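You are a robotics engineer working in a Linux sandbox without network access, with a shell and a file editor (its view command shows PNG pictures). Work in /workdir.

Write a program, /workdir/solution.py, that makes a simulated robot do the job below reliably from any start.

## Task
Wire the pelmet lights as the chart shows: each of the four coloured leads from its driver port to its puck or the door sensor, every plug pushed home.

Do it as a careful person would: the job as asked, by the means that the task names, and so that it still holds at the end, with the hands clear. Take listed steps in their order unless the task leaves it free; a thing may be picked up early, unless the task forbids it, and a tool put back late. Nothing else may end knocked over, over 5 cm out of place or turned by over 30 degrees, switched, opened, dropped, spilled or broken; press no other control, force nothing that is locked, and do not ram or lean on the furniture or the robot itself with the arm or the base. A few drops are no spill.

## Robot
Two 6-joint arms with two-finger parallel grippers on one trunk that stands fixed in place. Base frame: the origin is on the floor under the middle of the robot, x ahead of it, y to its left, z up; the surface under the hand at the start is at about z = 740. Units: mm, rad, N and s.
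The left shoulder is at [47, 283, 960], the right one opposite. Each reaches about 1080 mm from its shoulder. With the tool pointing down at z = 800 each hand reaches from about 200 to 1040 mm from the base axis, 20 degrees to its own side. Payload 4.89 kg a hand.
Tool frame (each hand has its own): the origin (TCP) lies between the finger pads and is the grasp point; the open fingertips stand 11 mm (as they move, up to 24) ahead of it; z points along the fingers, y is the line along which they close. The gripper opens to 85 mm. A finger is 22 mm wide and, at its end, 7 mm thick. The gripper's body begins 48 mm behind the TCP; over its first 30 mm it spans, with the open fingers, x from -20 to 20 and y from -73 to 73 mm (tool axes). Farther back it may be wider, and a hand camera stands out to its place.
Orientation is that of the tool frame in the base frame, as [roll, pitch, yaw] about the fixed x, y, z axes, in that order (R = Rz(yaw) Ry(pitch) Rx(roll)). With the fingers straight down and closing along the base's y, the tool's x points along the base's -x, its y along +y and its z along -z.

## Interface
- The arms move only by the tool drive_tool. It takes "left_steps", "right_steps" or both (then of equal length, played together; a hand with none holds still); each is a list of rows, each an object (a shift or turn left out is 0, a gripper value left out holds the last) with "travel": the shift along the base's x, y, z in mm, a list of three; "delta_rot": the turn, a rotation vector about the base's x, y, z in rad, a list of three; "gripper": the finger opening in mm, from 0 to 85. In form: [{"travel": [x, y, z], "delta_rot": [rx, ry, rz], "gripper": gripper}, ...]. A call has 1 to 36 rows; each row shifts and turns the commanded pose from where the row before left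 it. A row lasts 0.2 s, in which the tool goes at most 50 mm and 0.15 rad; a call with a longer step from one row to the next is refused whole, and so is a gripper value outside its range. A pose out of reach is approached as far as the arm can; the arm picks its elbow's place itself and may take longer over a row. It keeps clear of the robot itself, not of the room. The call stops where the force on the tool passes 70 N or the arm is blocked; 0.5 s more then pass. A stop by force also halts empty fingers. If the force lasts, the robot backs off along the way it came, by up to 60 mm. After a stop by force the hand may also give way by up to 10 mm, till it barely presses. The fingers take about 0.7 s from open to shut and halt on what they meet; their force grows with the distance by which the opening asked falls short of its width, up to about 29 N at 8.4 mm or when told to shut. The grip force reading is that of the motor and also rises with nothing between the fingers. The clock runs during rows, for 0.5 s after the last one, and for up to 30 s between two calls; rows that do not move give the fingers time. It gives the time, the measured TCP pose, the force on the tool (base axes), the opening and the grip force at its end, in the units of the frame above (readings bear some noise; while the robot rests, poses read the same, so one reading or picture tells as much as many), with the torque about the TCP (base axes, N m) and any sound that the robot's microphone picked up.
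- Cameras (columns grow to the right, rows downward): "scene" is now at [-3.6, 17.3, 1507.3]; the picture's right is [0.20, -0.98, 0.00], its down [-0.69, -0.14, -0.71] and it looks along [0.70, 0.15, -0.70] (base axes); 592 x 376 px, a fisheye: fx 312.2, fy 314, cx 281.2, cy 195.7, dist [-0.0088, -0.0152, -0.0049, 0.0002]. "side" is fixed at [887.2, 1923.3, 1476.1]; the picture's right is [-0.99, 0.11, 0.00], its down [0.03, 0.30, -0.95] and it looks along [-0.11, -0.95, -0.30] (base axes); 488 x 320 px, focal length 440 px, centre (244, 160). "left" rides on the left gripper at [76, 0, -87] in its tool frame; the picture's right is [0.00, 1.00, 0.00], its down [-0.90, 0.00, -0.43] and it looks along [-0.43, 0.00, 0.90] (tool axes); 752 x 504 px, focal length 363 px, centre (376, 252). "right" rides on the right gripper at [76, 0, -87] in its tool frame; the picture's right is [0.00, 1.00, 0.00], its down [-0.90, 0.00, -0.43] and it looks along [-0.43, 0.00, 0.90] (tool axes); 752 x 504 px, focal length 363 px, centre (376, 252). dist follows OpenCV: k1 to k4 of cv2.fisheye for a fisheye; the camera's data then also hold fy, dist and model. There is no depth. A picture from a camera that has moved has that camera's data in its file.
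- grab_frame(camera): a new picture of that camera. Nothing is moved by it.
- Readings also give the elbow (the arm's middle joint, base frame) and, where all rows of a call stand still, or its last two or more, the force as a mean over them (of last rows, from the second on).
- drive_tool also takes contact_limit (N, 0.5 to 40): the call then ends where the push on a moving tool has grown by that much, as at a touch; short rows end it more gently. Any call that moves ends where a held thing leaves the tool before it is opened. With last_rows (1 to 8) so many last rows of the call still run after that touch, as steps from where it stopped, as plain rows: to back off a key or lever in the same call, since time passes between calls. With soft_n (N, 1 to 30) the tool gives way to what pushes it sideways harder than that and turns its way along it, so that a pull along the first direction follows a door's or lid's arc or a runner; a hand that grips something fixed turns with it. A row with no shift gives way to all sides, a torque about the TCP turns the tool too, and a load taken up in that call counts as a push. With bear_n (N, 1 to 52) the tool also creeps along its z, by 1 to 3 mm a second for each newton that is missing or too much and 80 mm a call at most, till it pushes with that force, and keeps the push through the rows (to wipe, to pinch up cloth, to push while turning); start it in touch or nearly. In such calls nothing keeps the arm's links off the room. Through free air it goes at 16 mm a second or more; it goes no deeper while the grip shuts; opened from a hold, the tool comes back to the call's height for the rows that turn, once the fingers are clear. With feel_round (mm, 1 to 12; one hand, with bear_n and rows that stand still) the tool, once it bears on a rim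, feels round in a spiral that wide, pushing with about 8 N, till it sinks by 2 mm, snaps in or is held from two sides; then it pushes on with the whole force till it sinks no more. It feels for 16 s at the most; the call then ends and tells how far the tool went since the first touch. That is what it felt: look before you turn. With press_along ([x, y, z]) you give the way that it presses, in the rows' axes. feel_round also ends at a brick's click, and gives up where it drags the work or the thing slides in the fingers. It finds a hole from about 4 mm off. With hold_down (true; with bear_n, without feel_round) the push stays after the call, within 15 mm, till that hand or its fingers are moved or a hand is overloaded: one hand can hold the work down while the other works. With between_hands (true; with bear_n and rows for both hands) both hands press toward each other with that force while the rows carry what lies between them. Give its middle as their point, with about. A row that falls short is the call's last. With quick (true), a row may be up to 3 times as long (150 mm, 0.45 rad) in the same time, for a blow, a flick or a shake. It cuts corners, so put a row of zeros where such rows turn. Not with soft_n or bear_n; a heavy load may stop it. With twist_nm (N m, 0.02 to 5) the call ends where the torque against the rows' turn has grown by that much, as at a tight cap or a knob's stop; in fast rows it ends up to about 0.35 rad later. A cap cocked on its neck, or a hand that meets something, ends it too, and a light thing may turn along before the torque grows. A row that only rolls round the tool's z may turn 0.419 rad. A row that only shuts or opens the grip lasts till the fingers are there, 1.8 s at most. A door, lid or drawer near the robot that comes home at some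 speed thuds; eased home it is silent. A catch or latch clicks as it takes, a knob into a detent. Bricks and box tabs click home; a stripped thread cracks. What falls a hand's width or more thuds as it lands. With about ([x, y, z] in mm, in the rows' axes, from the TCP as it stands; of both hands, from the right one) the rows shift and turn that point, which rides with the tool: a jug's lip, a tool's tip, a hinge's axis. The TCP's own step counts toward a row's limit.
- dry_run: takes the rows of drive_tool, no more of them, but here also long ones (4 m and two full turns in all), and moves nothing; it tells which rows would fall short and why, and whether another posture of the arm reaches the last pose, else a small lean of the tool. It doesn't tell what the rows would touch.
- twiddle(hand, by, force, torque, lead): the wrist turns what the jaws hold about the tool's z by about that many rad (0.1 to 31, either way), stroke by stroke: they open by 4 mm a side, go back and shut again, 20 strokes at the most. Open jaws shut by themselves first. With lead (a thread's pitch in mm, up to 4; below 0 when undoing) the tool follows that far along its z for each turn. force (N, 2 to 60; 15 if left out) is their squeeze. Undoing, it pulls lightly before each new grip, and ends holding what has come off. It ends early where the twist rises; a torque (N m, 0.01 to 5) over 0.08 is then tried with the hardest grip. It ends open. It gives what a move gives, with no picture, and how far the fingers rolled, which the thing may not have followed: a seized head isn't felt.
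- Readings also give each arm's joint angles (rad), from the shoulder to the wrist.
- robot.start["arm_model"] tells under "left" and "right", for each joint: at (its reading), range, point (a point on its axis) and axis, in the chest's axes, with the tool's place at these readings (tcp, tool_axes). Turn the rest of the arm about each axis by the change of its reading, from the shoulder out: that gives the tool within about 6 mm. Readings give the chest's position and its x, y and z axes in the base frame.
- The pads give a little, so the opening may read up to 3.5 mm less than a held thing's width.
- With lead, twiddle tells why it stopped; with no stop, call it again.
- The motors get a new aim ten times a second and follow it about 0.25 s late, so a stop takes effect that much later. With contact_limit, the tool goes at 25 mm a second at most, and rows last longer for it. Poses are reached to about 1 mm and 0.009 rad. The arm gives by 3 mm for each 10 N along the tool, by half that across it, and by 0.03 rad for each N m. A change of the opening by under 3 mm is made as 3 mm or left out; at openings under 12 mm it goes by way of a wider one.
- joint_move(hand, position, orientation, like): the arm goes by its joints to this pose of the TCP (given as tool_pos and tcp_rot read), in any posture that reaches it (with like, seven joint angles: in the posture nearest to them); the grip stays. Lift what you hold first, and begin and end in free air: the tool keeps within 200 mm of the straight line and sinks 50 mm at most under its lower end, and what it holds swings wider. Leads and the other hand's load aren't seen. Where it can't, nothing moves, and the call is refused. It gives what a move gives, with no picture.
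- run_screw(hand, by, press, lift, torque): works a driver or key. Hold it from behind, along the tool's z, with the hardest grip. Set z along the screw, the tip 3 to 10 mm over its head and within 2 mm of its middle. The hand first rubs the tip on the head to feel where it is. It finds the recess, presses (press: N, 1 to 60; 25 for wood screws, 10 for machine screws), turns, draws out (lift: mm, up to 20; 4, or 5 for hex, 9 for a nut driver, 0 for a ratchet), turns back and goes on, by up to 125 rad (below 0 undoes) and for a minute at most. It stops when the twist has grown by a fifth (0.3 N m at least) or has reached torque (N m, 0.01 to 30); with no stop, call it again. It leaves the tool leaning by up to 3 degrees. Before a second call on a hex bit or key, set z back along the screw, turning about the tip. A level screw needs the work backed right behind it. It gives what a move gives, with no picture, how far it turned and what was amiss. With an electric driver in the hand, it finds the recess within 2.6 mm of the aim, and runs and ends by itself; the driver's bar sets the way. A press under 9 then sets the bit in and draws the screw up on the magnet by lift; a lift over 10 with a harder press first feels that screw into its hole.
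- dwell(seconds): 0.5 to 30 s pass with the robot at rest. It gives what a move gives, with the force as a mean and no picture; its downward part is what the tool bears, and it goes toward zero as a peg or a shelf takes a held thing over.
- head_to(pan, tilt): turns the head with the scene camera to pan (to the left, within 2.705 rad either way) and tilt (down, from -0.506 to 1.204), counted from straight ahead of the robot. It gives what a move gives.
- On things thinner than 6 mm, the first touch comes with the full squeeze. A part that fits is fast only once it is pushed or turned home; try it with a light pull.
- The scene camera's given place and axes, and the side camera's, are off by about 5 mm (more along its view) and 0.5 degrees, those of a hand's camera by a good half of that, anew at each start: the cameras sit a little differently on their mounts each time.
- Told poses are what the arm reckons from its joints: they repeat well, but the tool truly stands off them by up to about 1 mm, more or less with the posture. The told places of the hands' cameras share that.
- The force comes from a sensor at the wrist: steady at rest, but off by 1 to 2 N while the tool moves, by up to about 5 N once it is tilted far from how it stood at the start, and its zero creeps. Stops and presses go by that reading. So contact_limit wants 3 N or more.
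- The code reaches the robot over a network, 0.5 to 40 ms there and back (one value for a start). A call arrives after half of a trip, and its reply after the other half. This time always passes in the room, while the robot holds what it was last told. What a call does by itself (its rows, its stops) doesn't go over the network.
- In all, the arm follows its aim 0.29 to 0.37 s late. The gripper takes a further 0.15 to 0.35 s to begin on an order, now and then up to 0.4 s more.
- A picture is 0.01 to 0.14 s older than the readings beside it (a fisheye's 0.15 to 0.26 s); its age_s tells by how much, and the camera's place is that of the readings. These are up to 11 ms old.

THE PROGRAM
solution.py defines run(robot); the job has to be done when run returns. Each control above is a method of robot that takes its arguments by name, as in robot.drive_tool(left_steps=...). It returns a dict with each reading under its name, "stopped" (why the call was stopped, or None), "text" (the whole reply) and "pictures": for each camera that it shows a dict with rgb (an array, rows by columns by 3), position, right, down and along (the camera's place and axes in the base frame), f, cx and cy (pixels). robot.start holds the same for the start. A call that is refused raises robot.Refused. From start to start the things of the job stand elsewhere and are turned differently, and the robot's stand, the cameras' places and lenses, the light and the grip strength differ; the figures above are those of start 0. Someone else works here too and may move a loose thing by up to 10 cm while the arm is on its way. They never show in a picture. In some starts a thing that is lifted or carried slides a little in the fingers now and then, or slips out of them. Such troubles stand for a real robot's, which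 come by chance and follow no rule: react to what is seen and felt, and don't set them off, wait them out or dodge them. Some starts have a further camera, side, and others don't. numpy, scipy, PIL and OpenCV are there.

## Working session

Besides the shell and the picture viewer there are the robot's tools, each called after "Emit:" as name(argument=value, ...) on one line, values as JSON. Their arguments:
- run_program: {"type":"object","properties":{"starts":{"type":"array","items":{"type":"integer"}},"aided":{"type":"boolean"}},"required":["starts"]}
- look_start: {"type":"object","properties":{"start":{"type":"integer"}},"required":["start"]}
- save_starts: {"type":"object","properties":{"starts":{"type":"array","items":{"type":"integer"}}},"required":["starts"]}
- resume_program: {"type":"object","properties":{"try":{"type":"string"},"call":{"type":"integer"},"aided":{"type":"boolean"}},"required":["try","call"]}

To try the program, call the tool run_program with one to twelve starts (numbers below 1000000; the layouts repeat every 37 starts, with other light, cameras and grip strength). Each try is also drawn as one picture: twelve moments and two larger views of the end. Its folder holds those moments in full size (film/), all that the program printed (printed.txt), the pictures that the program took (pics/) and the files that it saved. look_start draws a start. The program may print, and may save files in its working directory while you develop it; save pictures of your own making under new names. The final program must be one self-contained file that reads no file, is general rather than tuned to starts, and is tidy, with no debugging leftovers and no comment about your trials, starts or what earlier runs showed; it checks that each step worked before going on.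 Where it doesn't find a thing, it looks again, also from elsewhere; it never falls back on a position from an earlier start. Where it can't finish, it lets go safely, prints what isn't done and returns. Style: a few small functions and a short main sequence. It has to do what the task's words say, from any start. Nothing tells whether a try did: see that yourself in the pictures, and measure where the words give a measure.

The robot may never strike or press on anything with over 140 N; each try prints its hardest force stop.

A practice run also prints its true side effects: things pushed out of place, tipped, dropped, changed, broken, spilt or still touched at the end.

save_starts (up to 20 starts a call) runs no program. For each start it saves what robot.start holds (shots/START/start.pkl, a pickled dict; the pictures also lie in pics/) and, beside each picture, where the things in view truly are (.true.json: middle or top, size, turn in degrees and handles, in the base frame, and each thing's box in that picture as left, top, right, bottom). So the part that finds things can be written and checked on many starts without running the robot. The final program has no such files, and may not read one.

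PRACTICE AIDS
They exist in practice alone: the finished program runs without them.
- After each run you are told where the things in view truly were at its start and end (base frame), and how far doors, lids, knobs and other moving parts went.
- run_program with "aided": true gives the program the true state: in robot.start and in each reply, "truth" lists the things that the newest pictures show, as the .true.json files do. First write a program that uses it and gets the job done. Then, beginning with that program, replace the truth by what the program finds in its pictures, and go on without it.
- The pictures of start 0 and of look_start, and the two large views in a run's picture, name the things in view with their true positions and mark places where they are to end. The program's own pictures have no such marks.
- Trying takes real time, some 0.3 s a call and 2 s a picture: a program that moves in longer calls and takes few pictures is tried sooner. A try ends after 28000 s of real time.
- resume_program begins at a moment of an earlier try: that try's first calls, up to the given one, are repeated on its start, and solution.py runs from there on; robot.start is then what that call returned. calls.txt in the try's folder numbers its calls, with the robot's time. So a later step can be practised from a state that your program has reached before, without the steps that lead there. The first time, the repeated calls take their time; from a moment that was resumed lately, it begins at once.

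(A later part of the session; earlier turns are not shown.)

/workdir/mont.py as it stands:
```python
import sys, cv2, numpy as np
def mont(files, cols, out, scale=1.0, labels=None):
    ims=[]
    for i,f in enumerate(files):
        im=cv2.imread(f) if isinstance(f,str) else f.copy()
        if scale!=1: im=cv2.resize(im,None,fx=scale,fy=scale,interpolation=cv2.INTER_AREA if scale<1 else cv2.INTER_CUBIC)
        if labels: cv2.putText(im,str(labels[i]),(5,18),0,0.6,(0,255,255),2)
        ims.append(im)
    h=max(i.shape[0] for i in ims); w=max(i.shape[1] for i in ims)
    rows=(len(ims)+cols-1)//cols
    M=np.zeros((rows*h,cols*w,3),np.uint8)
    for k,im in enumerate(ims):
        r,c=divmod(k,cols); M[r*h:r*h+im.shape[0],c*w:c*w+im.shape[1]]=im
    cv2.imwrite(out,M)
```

View /workdir/viz/a.png

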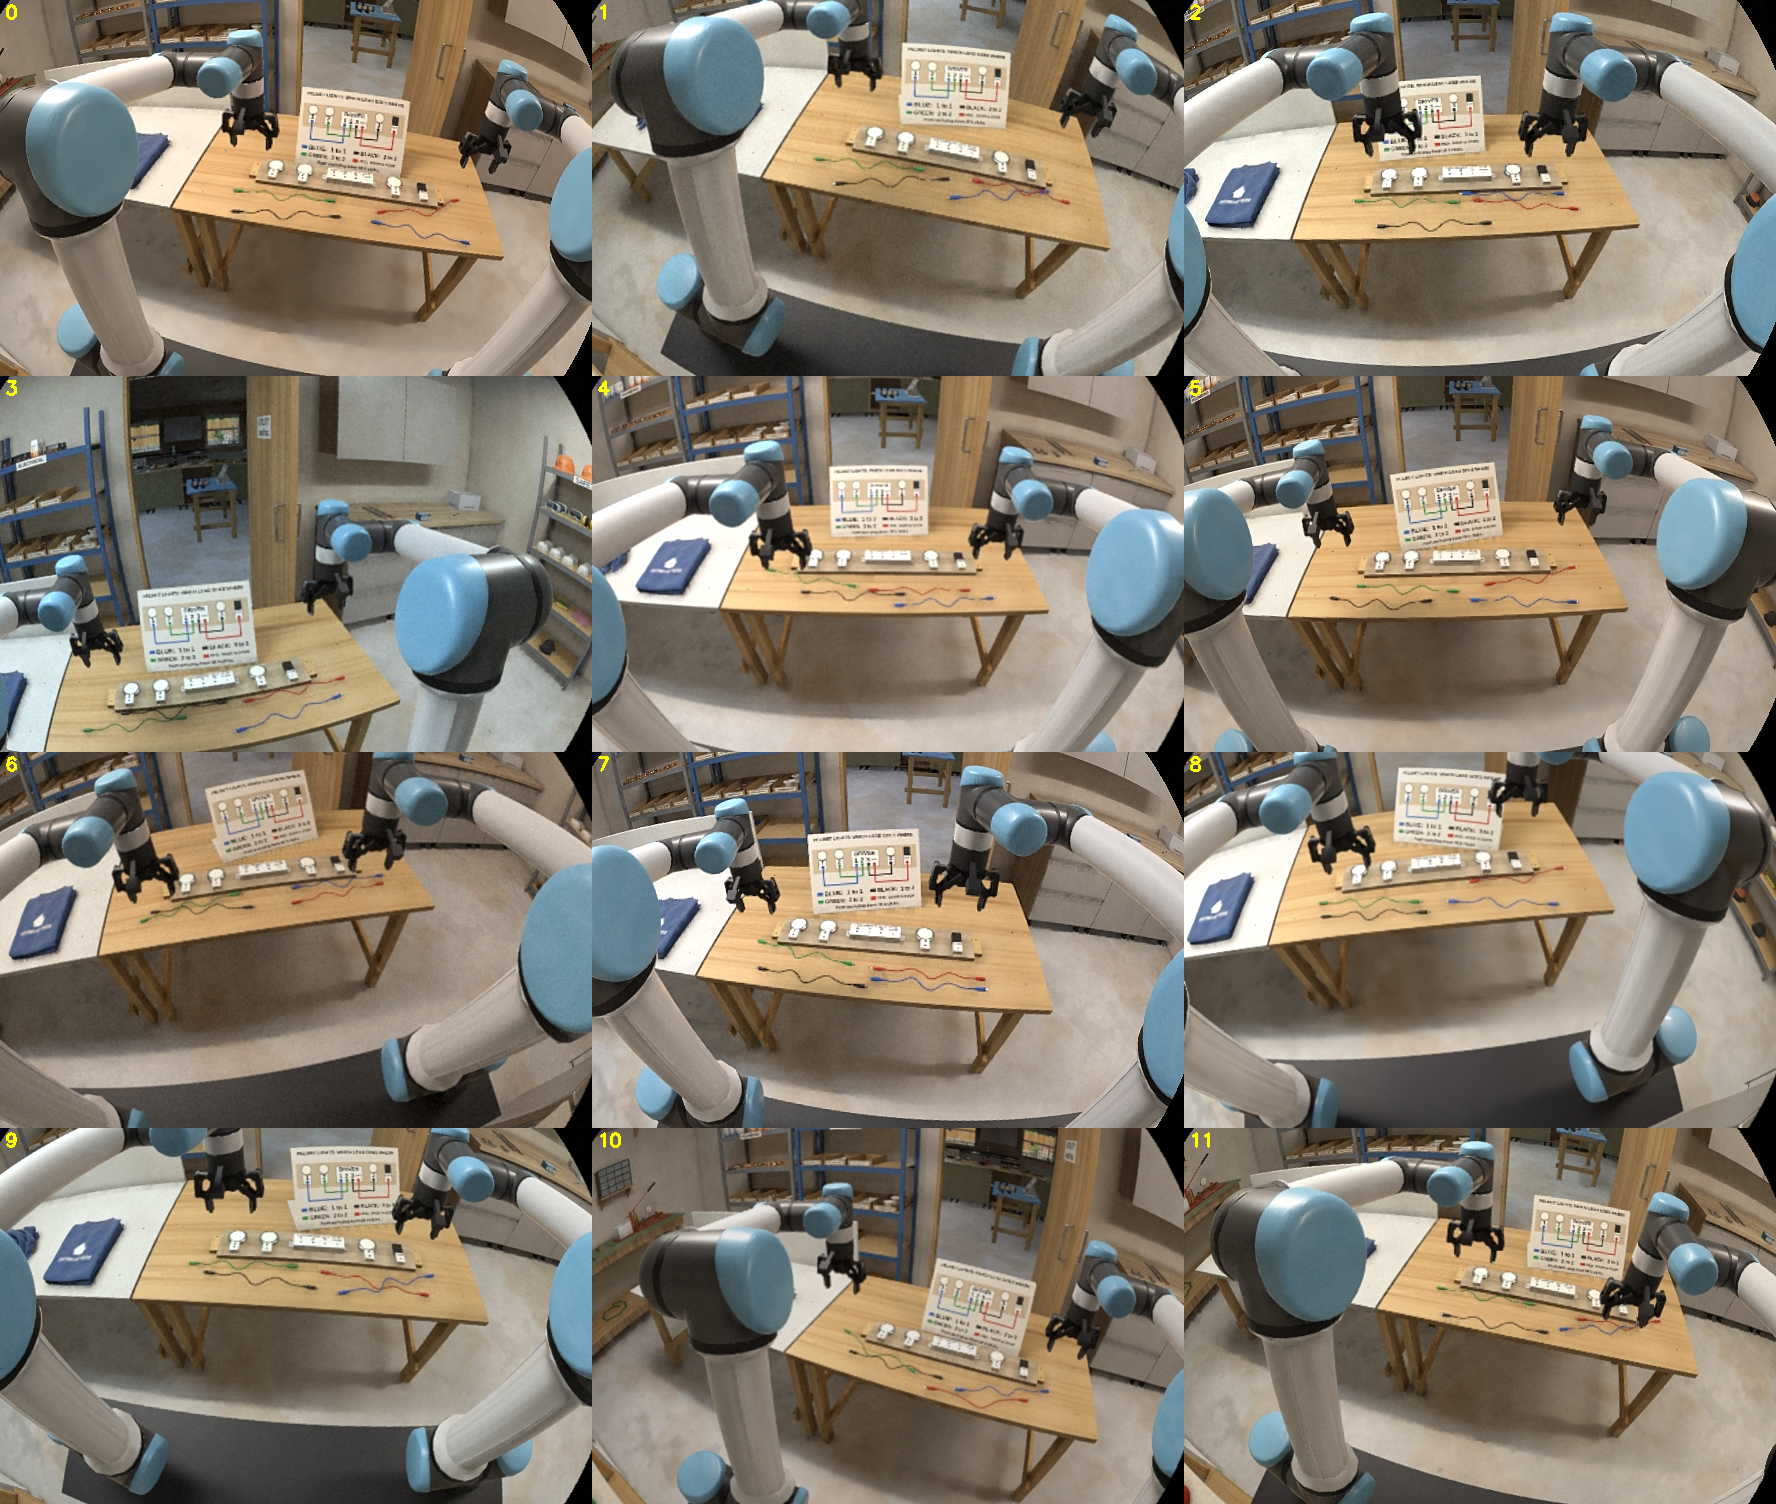

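View /workdir/viz/b.png

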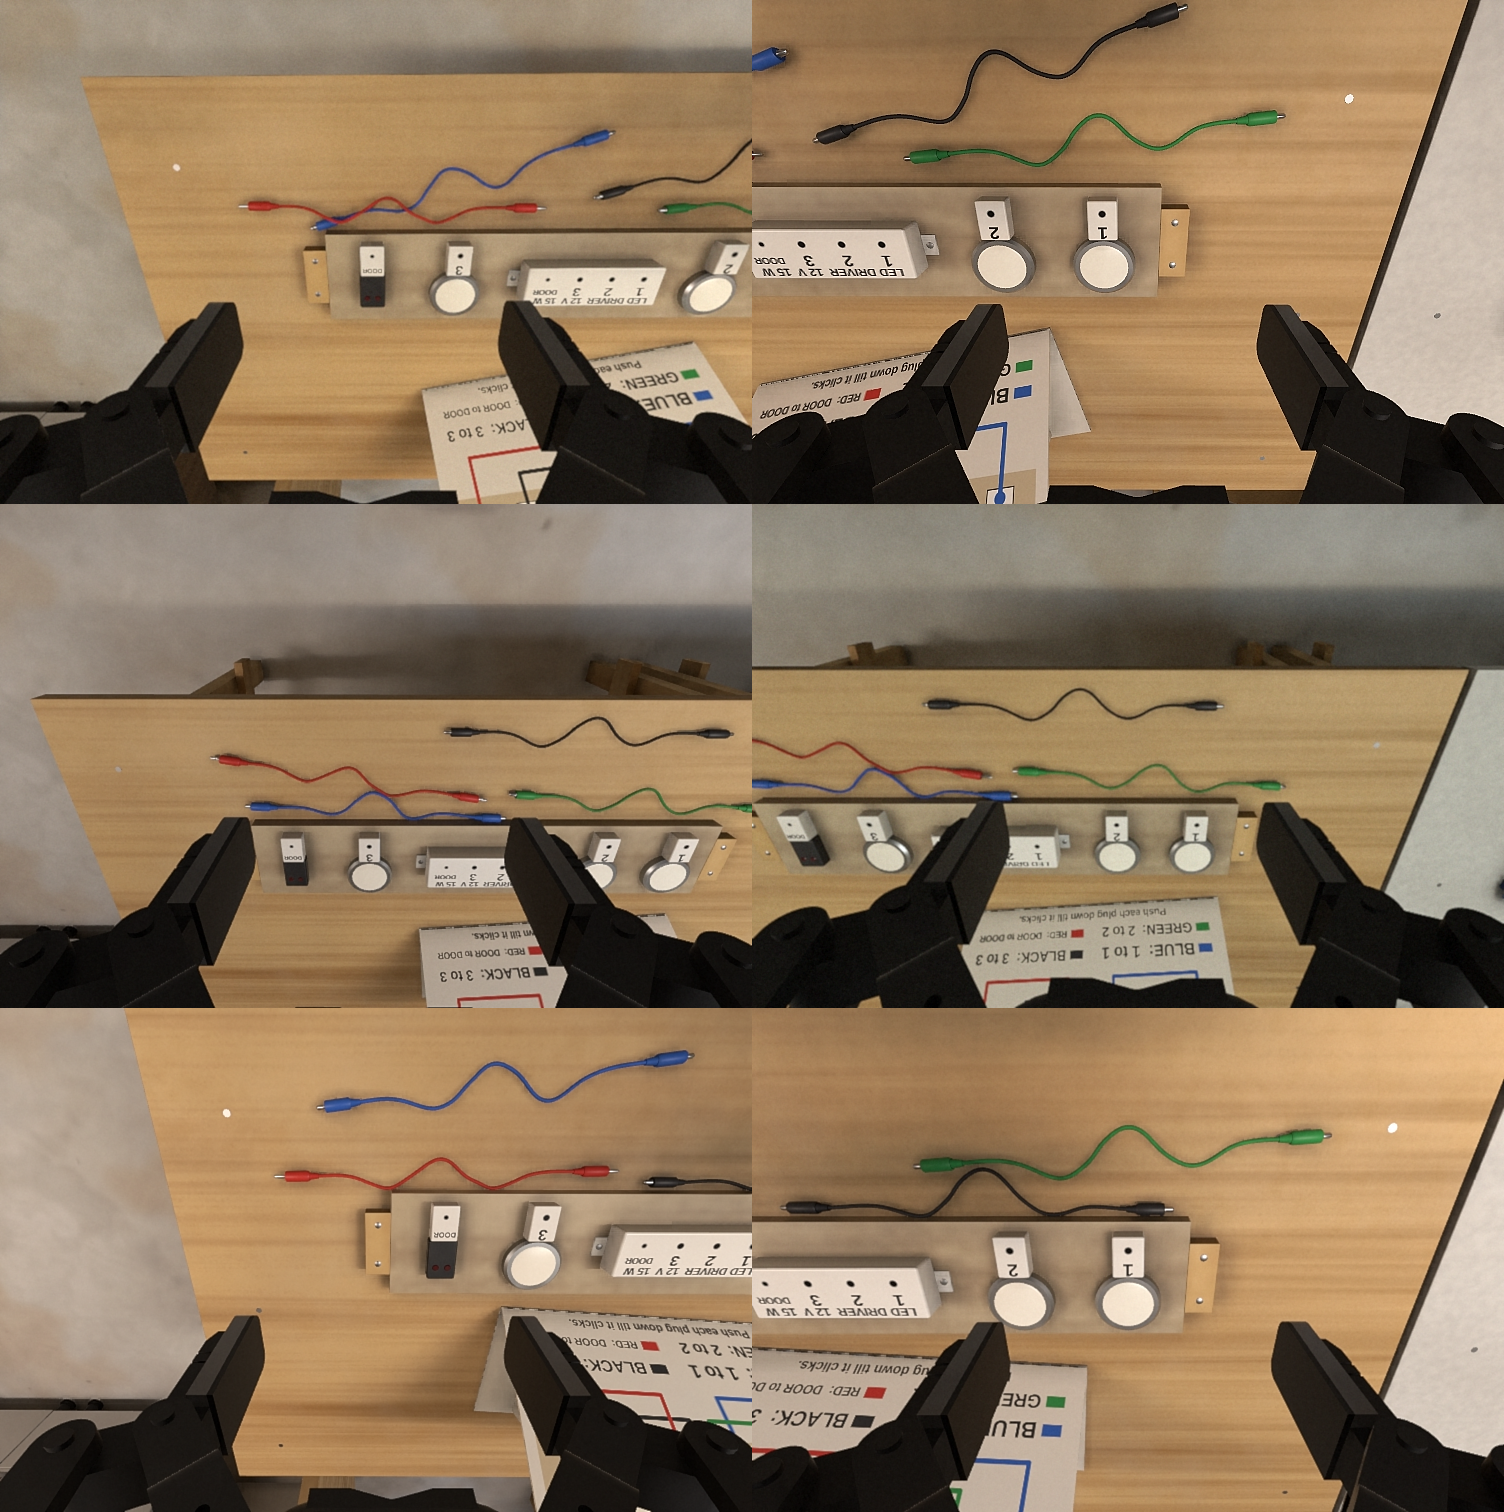

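```bash
cd /workdir; cat > ortho.py <<'E'
import pickle, numpy as np, cv2, json
def proj(p, X):
    d=X-p['position']; x=d@p['right']; y=d@p['down']; z=d@p['along']
    if p.get('model')=='fisheye':
        r=np.hypot(x,y); th=np.arctan2(r,z); k=p['dist']
        td=th*(1+k[0]*th**2+k[1]*th**4+k[2]*th**6+k[3]*th**8)
        return np.stack([p['cx']+p['f']*td*x/r, p['cy']+p['fy']*td*y/r],-1)
    return np.stack([p['cx']+p['f']*x/z, p['cy']+p['f']*y/z],-1)
def ortho(p,z,x0,x1,y0,y1,s):
    xs=np.arange(x1,x0,-s); ys=np.arange(y1,y0,-s)
    X,Y=np.meshgrid(xs,ys,indexing='ij')
    uv=proj(p,np.stack([X,Y,np.full_like(X,z)],-1)).astype(np.float32)
    return cv2.remap(p['rgb'],uv[...,0],uv[...,1],cv2.INTER_CUBIC)[...,::-1].copy()
E
python3 -c "
from mont import *
from ortho import *
ims=[]
for i in range(37):
    d=pickle.load(open(f'shots/{i}/start.pkl','rb'))
    a=ortho(d['pictures']['left'],745,500.,1100.,-650.,550.,2.);b=ortho(d['pictures']['right'],745,500.,1100.,-650.,550.,2.)
    c=np.where((a.sum(-1)>b.sum(-1))[...,None],a,b)
    a[:,300:]=b[:,300:]
    ims.append(a)
mont(ims[:18],3,'viz/a.png',1,list(range(18)))
mont(ims[18:],3,'viz/b.png',1,list(range(18,37)))
for i in range(37):
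    d=pickle.load(open(f'shots/{i}/start.pkl','rb'))
    t=json.load(open(f'shots/{i}/pics/000_scene.true.json'))['things']
    print(i,'side' in d['pictures'],[ (x['name'][:3],)+tuple(int(v) for v in x['centre'])+(int(x['yaw']),x['tilt']) for x in t if 'plug' in x['name']], set(x['name'] for x in t if 'lead' not in x['name']))
"
```

```text
0 True [('blu', 693, -161, 746, -6, 90), ('blu', 658, -491, 746, 174, 90), ('gre', 762, -3, 746, -177, 90), ('gre', 744, 329, 746, 3, 90), ('bla', 692, -25, 746, -172, 90), ('bla', 647, 304, 746, 8, 90), ('red', 743, -178, 746, 21, 90), ('red', 864, -492, 746, -159, 90)] set()
1 True [('blu', 588, -82, 746, 18, 90), ('blu', 691, -398, 746, -162, 90), ('gre', 674, 43, 746, -174, 90), ('gre', 637, 373, 746, 6, 90), ('bla', 653, -43, 746, -163, 90), ('bla', 554, 274, 746, 17, 90), ('red', 672, -146, 746, -1, 90), ('red', 668, -483, 746, 179, 90)] set()
2 True [('blu', 745, -54, 746, -2, 90), ('blu', 727, -386, 746, 177, 90), ('gre', 707, -9, 746, 176, 90), ('gre', 729, 322, 746, -4, 90), ('bla', 612, -109, 746, 180, 90), ('bla', 614, 223, 746, 0, 90), ('red', 712, -87, 746, -10, 90), ('red', 653, -419, 746, 170, 90)] set()
3 True [('blu', 569, -77, 746, 7, 90), ('blu', 611, -407, 746, -173, 90), ('gre', 651, 96, 746, -176, 90), ('gre', 627, 427, 746, 4, 90), ('bla', 692, -41, 746, 0, 90), ('bla', 694, 291, 746, 179, 90), ('red', 679, -121, 746, 1, 90), ('red', 686, -458, 746, -179, 90)] {'lighting chart'}
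4 True [('blu', 698, -92, 746, 5, 90), ('blu', 728, -423, 746, -175, 90), ('gre', 789, 67, 746, 166, 90), ('gre', 869, 390, 746, -14, 90), ('bla', 748, -101, 746, 179, 90), ('bla', 753, 231, 746, -1, 90), ('red', 768, -3, 746, 0, 90), ('red', 768, -340, 746, -180, 90)] set()
5 True [('blu', 683, -64, 746, -5, 90), ('blu', 656, -395, 746, 175, 90), ('gre', 724, 5, 746, 174, 90), ('gre', 757, 333, 746, -4, 90), ('bla', 683, 92, 746, 7, 90), ('bla', 699, 422, 746, 171, 90), ('red', 753, -115, 746, 13, 90), ('red', 827, -444, 746, -167, 90)] set()
6 True [('blu', 781, -212, 746, 3, 90), ('gre', 788, -1, 746, 4, 90), ('gre', 734, 327, 746, -167, 90), ('bla', 716, -39, 746, 172, 90), ('bla', 765, 289, 746, -5, 90), ('red', 707, -196, 746, 8, 90)] set()
7 True [('blu', 589, 70, 746, -1, 90), ('blu', 584, -262, 746, 179, 90), ('gre', 643, 164, 746, 169, 90), ('gre', 703, 491, 746, -10, 90), ('bla', 558, 111, 746, 176, 90), ('bla', 582, 442, 746, -4, 90), ('red', 632, 70, 746, -1, 90), ('red', 625, -267, 746, 179, 90)] set()
8 True [('blu', 653, -52, 746, -8, 90), ('blu', 607, -381, 746, 172, 90), ('gre', 669, 66, 746, 172, 90), ('gre', 716, 395, 746, -8, 90), ('bla', 621, 44, 746, 175, 90), ('bla', 652, 375, 746, -5, 90), ('red', 737, -131, 746, 7, 90), ('red', 779, -465, 746, -173, 90)] set()
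9 True [('blu', 582, -138, 746, -160, 90), ('blu', 689, -453, 746, 16, 90), ('gre', 676, 23, 746, -179, 90), ('gre', 672, 355, 746, 1, 90), ('bla', 594, -38, 746, 173, 90), ('bla', 633, 292, 746, -7, 90), ('red', 660, -80, 746, -6, 90), ('red', 602, -416, 746, 175, 90)] set()
10 True [('blu', 740, 29, 746, 17, 90), ('blu', 838, -289, 746, -163, 90), ('gre', 769, 208, 746, -171, 90), ('gre', 881, 521, 746, -20, 90), ('bla', 771, 112, 746, 179, 90), ('bla', 775, 445, 746, -1, 90), ('red', 711, 126, 746, 10, 90), ('red', 768, -206, 746, -170, 90)] set()
11 True [('blu', 744, -116, 746, 22, 90), ('gre', 834, 12, 746, -179, 90), ('gre', 828, 344, 746, 1, 90), ('bla', 712, -48, 746, -178, 90), ('bla', 699, 284, 746, 2, 90), ('red', 808, -177, 746, 13, 90)] set()
12 True [('blu', 712, -202, 746, 18, 90), ('gre', 818, 49, 746, 179, 90), ('gre', 799, 381, 746, 3, 90), ('bla', 767, -17, 746, 169, 90), ('bla', 834, 310, 746, -7, 90), ('red', 839, -430, 746, -178, 90)] set()
13 True [('blu', 788, -94, 746, -14, 90), ('blu', 709, -417, 746, 166, 90), ('gre', 753, 93, 746, 3, 90), ('gre', 740, 423, 746, -178, 90), ('bla', 721, 178, 746, -178, 90), ('bla', 678, 501, 746, 6, 90), ('red', 789, -21, 746, -6, 90), ('red', 752, -356, 746, 174, 90)] set()
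14 True [('blu', 754, -238, 746, 5, 90), ('blu', 775, -570, 746, -176, 90), ('gre', 775, -70, 746, 169, 90), ('gre', 837, 257, 746, -11, 90), ('bla', 703, 9, 746, 165, 90), ('bla', 787, 331, 746, -15, 90), ('red', 721, -63, 746, 13, 90), ('red', 793, -392, 746, -160, 90)] set()
15 True [('blu', 595, -22, 746, -7, 90), ('blu', 556, -353, 746, 173, 90), ('gre', 656, 55, 746, -176, 90), ('gre', 634, 387, 746, 4, 90), ('bla', 573, 45, 746, -176, 90), ('bla', 549, 376, 746, 4, 90), ('red', 696, -6, 746, -1, 90), ('red', 685, -343, 746, 178, 90)] set()
16 True [('blu', 681, -103, 746, 4, 90), ('blu', 706, -435, 746, -176, 90), ('gre', 677, 57, 746, 174, 90), ('gre', 712, 388, 746, -6, 90), ('bla', 637, 49, 746, -176, 90), ('bla', 613, 380, 746, 4, 90), ('red', 722, 8, 746, -3, 90), ('red', 694, -328, 746, -45, 89)] set()
17 True [('blu', 730, -171, 746, 13, 90), ('blu', 805, -495, 746, -167, 90), ('gre', 652, -28, 746, 178, 90), ('gre', 672, 304, 746, -13, 89), ('bla', 704, 83, 746, -172, 90), ('bla', 651, 411, 746, 8, 90), ('red', 746, -97, 746, 164, 90), ('red', 660, -423, 746, 165, 90)] set()
18 True [('blu', 695, -77, 746, 17, 90), ('blu', 793, -395, 746, -163, 90), ('gre', 783, -62, 746, -169, 90), ('gre', 720, 265, 746, 11, 90), ('bla', 785, 29, 746, -179, 90), ('bla', 776, 361, 746, 2, 90), ('red', 655, -108, 746, 1, 90), ('red', 663, -445, 746, -179, 90)] set()
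19 True [('blu', 785, -148, 746, 2, 90), ('blu', 798, -480, 746, -178, 90), ('gre', 746, 77, 746, 164, 90), ('gre', 837, 397, 746, -16, 90), ('bla', 691, -44, 746, -175, 90), ('bla', 665, 287, 746, 4, 90), ('red', 762, 3, 746, -2, 90), ('red', 751, -334, 746, 179, 90)] set()
20 True [('blu', 633, -67, 746, -4, 90), ('blu', 613, -399, 746, 177, 90), ('gre', 678, 139, 746, 167, 90), ('gre', 752, 463, 746, -13, 90), ('bla', 608, 6, 746, 177, 90), ('bla', 628, 338, 746, -3, 90), ('red', 733, -13, 746, 2, 90), ('red', 745, -350, 746, -178, 90)] set()
21 True [('blu', 606, -2, 746, 1, 90), ('blu', 611, -335, 746, -179, 90), ('gre', 707, 82, 746, -179, 90), ('gre', 699, 414, 746, 1, 90), ('bla', 742, 137, 746, 180, 90), ('bla', 740, 469, 746, 0, 90), ('red', 672, 26, 746, 6, 90), ('red', 705, -309, 746, -174, 90)] {'lighting chart'}
22 True [('blu', 687, -126, 746, 0, 90), ('blu', 689, -458, 746, -180, 90), ('gre', 783, -20, 746, -174, 90), ('gre', 747, 311, 746, 6, 90), ('bla', 712, -26, 746, -179, 90), ('bla', 708, 306, 746, 1, 90), ('red', 770, -206, 746, 7, 90), ('red', 811, -540, 746, -173, 90)] set()
23 True [('blu', 643, -155, 746, -7, 90), ('blu', 605, -485, 746, 174, 90), ('gre', 648, -71, 746, 170, 90), ('gre', 706, 256, 746, -10, 90), ('bla', 664, 79, 746, 171, 90), ('bla', 716, 407, 746, -9, 90), ('red', 723, -44, 746, -4, 90), ('red', 700, -381, 746, 176, 90)] set()
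24 True [('blu', 643, -70, 746, -160, 90), ('blu', 746, -382, 746, 17, 90), ('gre', 740, 82, 746, -180, 90), ('gre', 738, 415, 746, 0, 90), ('bla', 652, 7, 746, -179, 90), ('bla', 646, 339, 746, 1, 90), ('red', 691, -100, 747, -30, 88), ('red', 657, -427, 746, -180, 90)] set()
25 True [('blu', 833, -269, 746, -6, 90), ('blu', 780, -596, 746, 171, 90), ('gre', 783, -91, 746, -9, 90), ('gre', 830, 236, 746, 175, 90), ('bla', 829, -47, 747, -139, 88), ('bla', 708, 259, 746, 20, 90), ('red', 799, -166, 746, 0, 90), ('red', 797, -505, 747, -157, 88)] set()
26 True [('blu', 625, 27, 746, -5, 90), ('blu', 596, -305, 746, 175, 90), ('gre', 724, 80, 746, 176, 90), ('gre', 747, 412, 746, -4, 90), ('bla', 671, 155, 746, -177, 90), ('bla', 656, 487, 746, 2, 90), ('red', 703, -35, 746, 6, 90), ('red', 737, -370, 746, -174, 90)] set()
27 True [('blu', 665, -115, 746, -1, 90), ('blu', 659, -448, 746, 179, 90), ('gre', 675, 56, 746, 174, 90), ('gre', 709, 387, 746, -6, 90), ('bla', 625, 14, 746, 175, 90), ('bla', 652, 345, 746, -5, 90), ('red', 726, -117, 746, 4, 90), ('red', 752, -453, 746, -176, 90)] set()
28 True [('blu', 762, -200, 746, 4, 90), ('blu', 786, -532, 746, -176, 90), ('gre', 745, -93, 746, -175, 90), ('gre', 717, 239, 746, 4, 90), ('bla', 721, 29, 746, -53, 89), ('bla', 761, 358, 746, -7, 90), ('red', 803, -125, 746, -2, 90), ('red', 790, -461, 746, 178, 90)] set()
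29 True [('blu', 569, -65, 746, 4, 90), ('blu', 590, -397, 746, -176, 90), ('gre', 629, 6, 746, 174, 90), ('gre', 659, 337, 746, -5, 90), ('bla', 638, 86, 746, 176, 90), ('bla', 662, 418, 746, -4, 90), ('red', 677, -190, 746, 10, 90), ('red', 732, -523, 746, -171, 90)] set()
30 True [('blu', 737, -132, 746, -2, 90), ('blu', 727, -464, 746, 178, 90), ('gre', 666, -77, 746, 171, 90), ('gre', 705, 246, 747, -33, 88), ('bla', 725, -4, 746, -176, 90), ('bla', 701, 328, 746, 4, 90), ('red', 681, -198, 746, 0, 90), ('red', 681, -535, 746, -180, 90)] set()
31 True [('blu', 526, -2, 746, -170, 90), ('blu', 607, -324, 746, 22, 90), ('gre', 666, 130, 746, 159, 90), ('bla', 571, 80, 746, 171, 90), ('bla', 624, 409, 746, -9, 90), ('red', 640, -44, 746, -12, 90), ('red', 560, -371, 746, 166, 90)] set()
32 True [('blu', 611, -214, 746, 20, 90), ('blu', 722, -528, 746, -160, 90), ('gre', 657, -34, 746, 168, 90), ('gre', 725, 291, 746, -12, 90), ('bla', 602, -16, 746, 177, 90), ('bla', 622, 316, 746, -3, 90), ('red', 695, -86, 746, -4, 90), ('red', 671, -422, 746, 175, 90)] set()
33 True [('blu', 768, 43, 746, -2, 90), ('blu', 751, -289, 746, 177, 90), ('gre', 830, 121, 746, -177, 90), ('gre', 811, 453, 746, 3, 90), ('bla', 781, 130, 746, -172, 90), ('bla', 734, 460, 746, 8, 90), ('red', 746, 121, 746, 3, 90), ('red', 766, -216, 746, -177, 90)] set()
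34 True [('blu', 702, -36, 746, 1, 90), ('blu', 707, -369, 746, -179, 90), ('gre', 753, 47, 746, 177, 90), ('gre', 768, 379, 746, -2, 90), ('bla', 795, 180, 746, 178, 90), ('bla', 808, 512, 746, 175, 90), ('red', 788, 6, 746, -8, 90), ('red', 741, -328, 746, 172, 90)] set()
35 True [('blu', 660, -182, 746, 1, 90), ('blu', 669, -515, 746, -178, 90), ('gre', 743, 29, 746, 12, 90), ('gre', 678, 355, 746, -169, 90), ('bla', 681, -22, 746, 168, 90), ('bla', 746, 305, 746, -12, 90), ('red', 708, -103, 746, -1, 90), ('red', 705, -440, 746, 180, 90)] set()
36 True [('blu', 740, 48, 746, -14, 90), ('blu', 659, -274, 746, 166, 90), ('gre', 704, 125, 746, 176, 90), ('gre', 725, 457, 746, -4, 90), ('bla', 659, 62, 746, 179, 90), ('bla', 668, 395, 746, -2, 90), ('red', 727, -90, 746, 11, 90)] set()
```

View /workdir/viz/a.png

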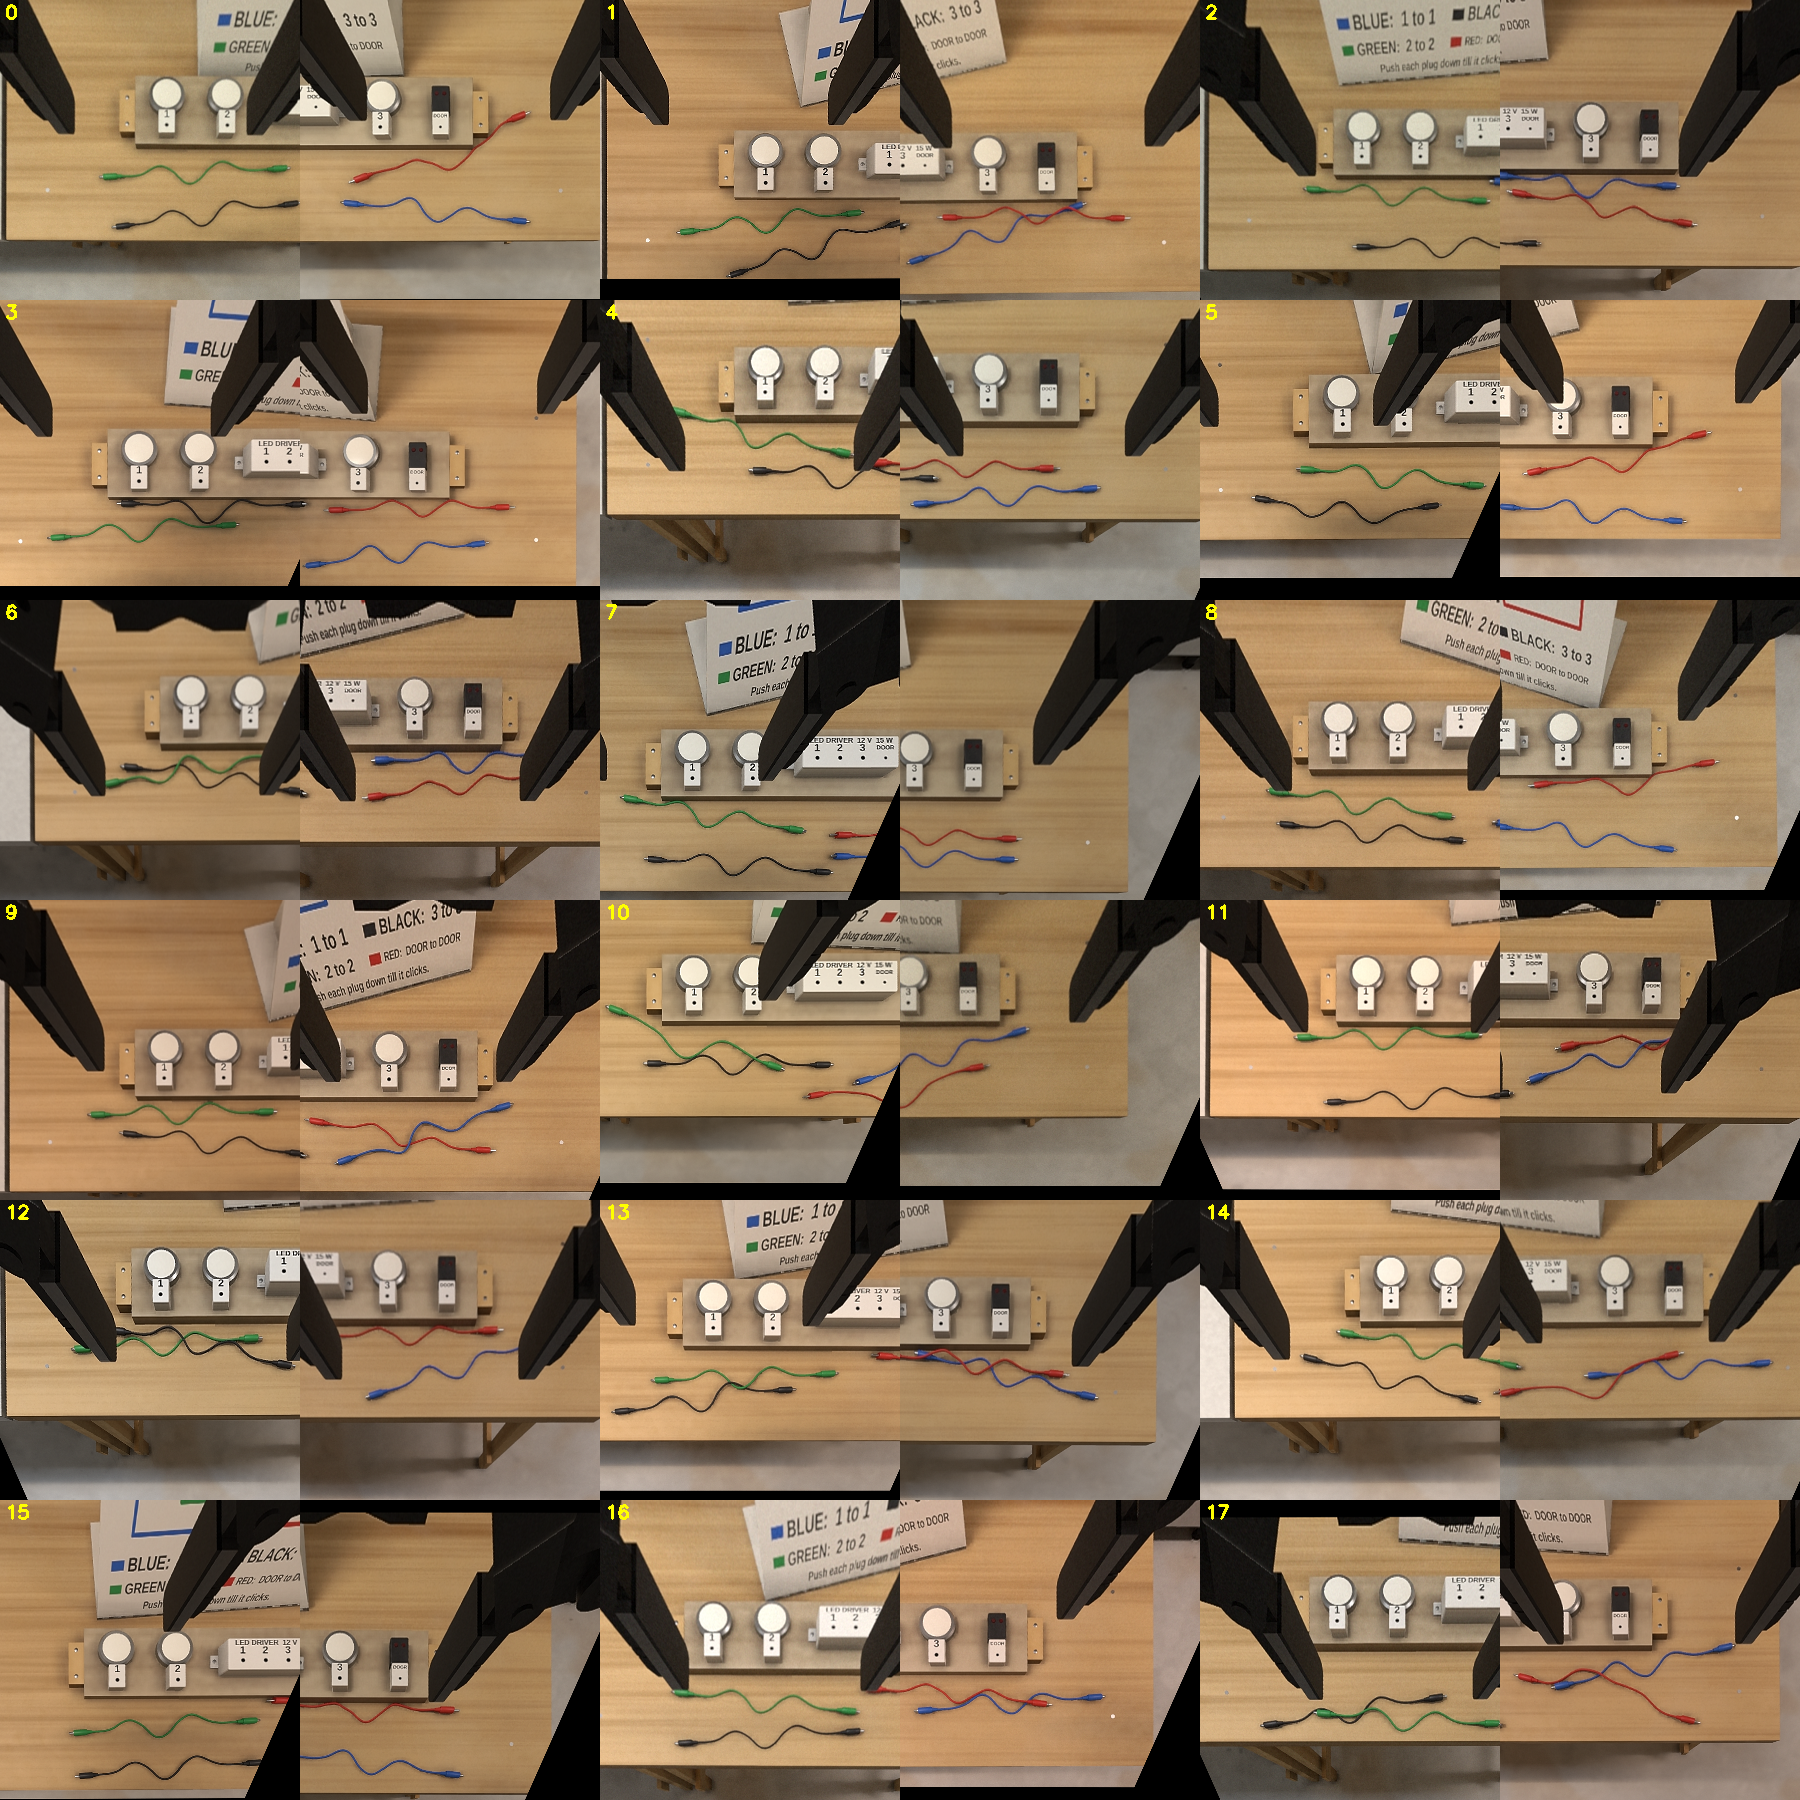

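View /workdir/viz/b.png

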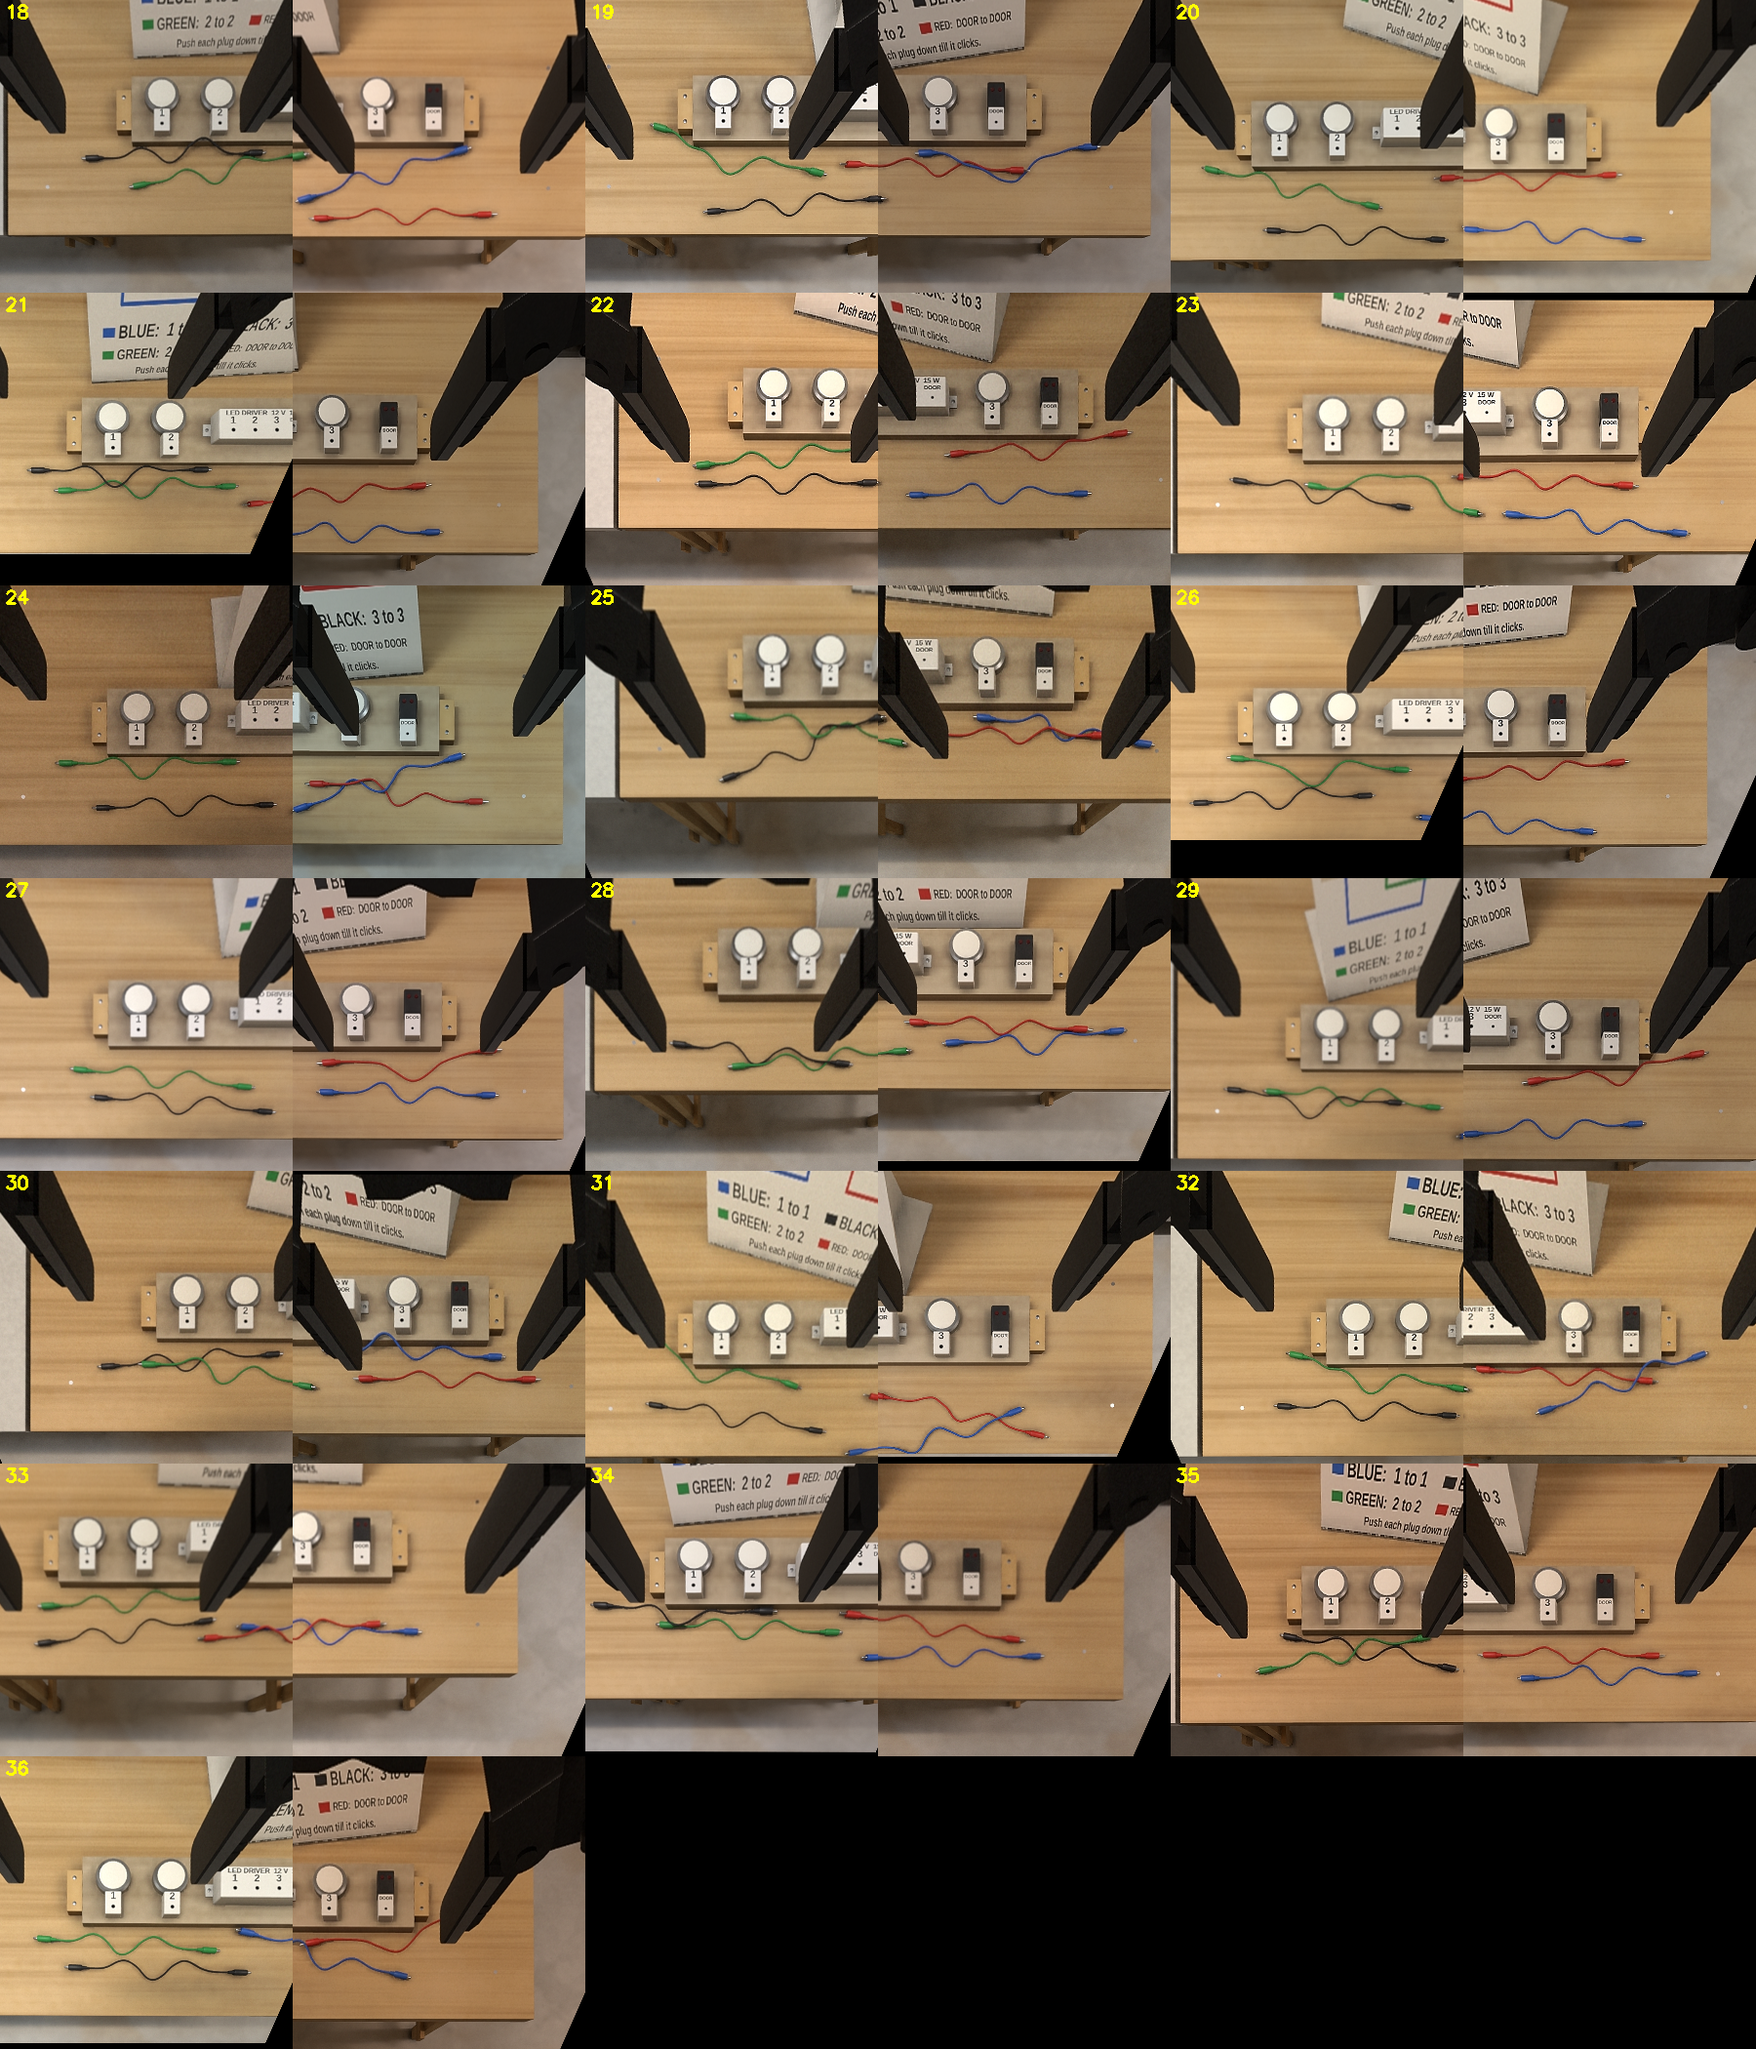

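```bash
cd /workdir; cat > explib.py <<'E'
import numpy as np, cv2, time, pickle
from scipy.spatial.transform import Rotation as Rot
UP=np.array([0,0,1.])
def unit(v): v=np.asarray(v,float); return v/np.linalg.norm(v)
def frame(z,x):
    z=unit(z); x=unit(np.asarray(x,float)-z*np.dot(x,z)); return np.stack([x,np.cross(z,x),z],1)
class Rig:
    def __init__(s,robot): s.r=robot; s.last=robot.start; s.n=0
    def pose(s,h): return np.array(s.last[h+'_tool_pos'],float), Rot.from_euler('xyz',s.last[h+'_tcp_rot']).as_matrix()
    def call(s,name,**k):
        t=time.time(); r=getattr(s.r,name)(**k); s.last={**s.last,**r}; s.dt=time.time()-t; return r
    def show(s,h,tag=''):
        l=s.last; print(tag,'t',l['time'],'dt %.1f'%s.dt,l[h+'_tool_pos'],l[h+'_tcp_rot'],'F',l[h+'_ft_force'],'T',l[h+'_torque'],'op',l[h+'_opening'],l[h+'_grasp_force'],'stop',l['stopped'],list(l['pictures']))
    def go(s,h,p=None,R=None,grip=None,step=40,turn=0.13,**k):
        p0,R0=s.pose(h); p=p0 if p is None else np.asarray(p,float); R=R0 if R is None else R
        rv=Rot.from_matrix(R@R0.T).as_rotvec(); n=max(1,int(np.ceil(max(np.linalg.norm(p-p0)/step,np.linalg.norm(rv)/turn))))
        row={'travel':((p-p0)/n).tolist(),'delta_rot':(rv/n).tolist()}
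        if grip is not None: row['gripper']=grip
        while n>0:
            m=min(n,36); r=s.call('drive_tool',**{h+'_steps':[row]*m},**k); n-=m
            if r['stopped']: break
        s.show(h,'go'); return r
    def grip(s,h,g): r=s.call('drive_tool',**{h+'_steps':[{'gripper':g}]}); s.show(h,'grip'); return r
    def pic(s,c,name):
        r=s.call('grab_frame',camera=c); p=r['pictures'][c]
        pickle.dump({'pic':p,'last':{k:v for k,v in s.last.items() if k!='pictures'}},open(name+'.pkl','wb')); cv2.imwrite(name+'.png',p['rgb'][...,::-1]); print('pic',name,'%.1f'%s.dt); return p
def lean(heading,tilt):
    d=np.array([np.cos(heading),np.sin(heading),0]); return frame(d*np.sin(tilt)-UP*np.cos(tilt),-d*np.cos(tilt)-UP*np.sin(tilt))
E
cat explib.py > solution.py; cat >> solution.py <<'E'
def run(robot):
    g=Rig(robot)
    r=g.go('right',[800,-330,900],lean(0,0)); print(r['text']); print(r.keys())
    g.pic('right','a0')
    g.go('right',[850,-270,860],lean(0,0)); g.pic('right','a1')
    g.go('right',[850,-100,870],lean(0,0)); g.pic('right','a2')
    g.go('right',[850,-20,870],lean(0,0)); g.pic('right','a3')
    g.go('right',[780,-180,850],lean(0,0.8)); g.pic('right','a4')
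    g.go('right',[760,-180,800],lean(0,0.7)); g.pic('right','a5')
    g.go('left',[850,170,870],lean(0,0)); g.pic('left','b0')
    g.go('left',[850,80,870],lean(0,0)); g.pic('left','b1')
    g.go('left',[780,120,830],lean(0,0.7)); g.pic('left','b2')
    g.go('left',[762,0,800],lean(np.pi/2,-0.78)); g.pic('left','b3')
    g.go('left',[762,0,770],lean(np.pi/2,-0.78)); g.pic('left','b4')
    g.pic('side','s0'); g.pic('scene','s1'); g.pic('right','a6')
E
```

```text
(no output)
```

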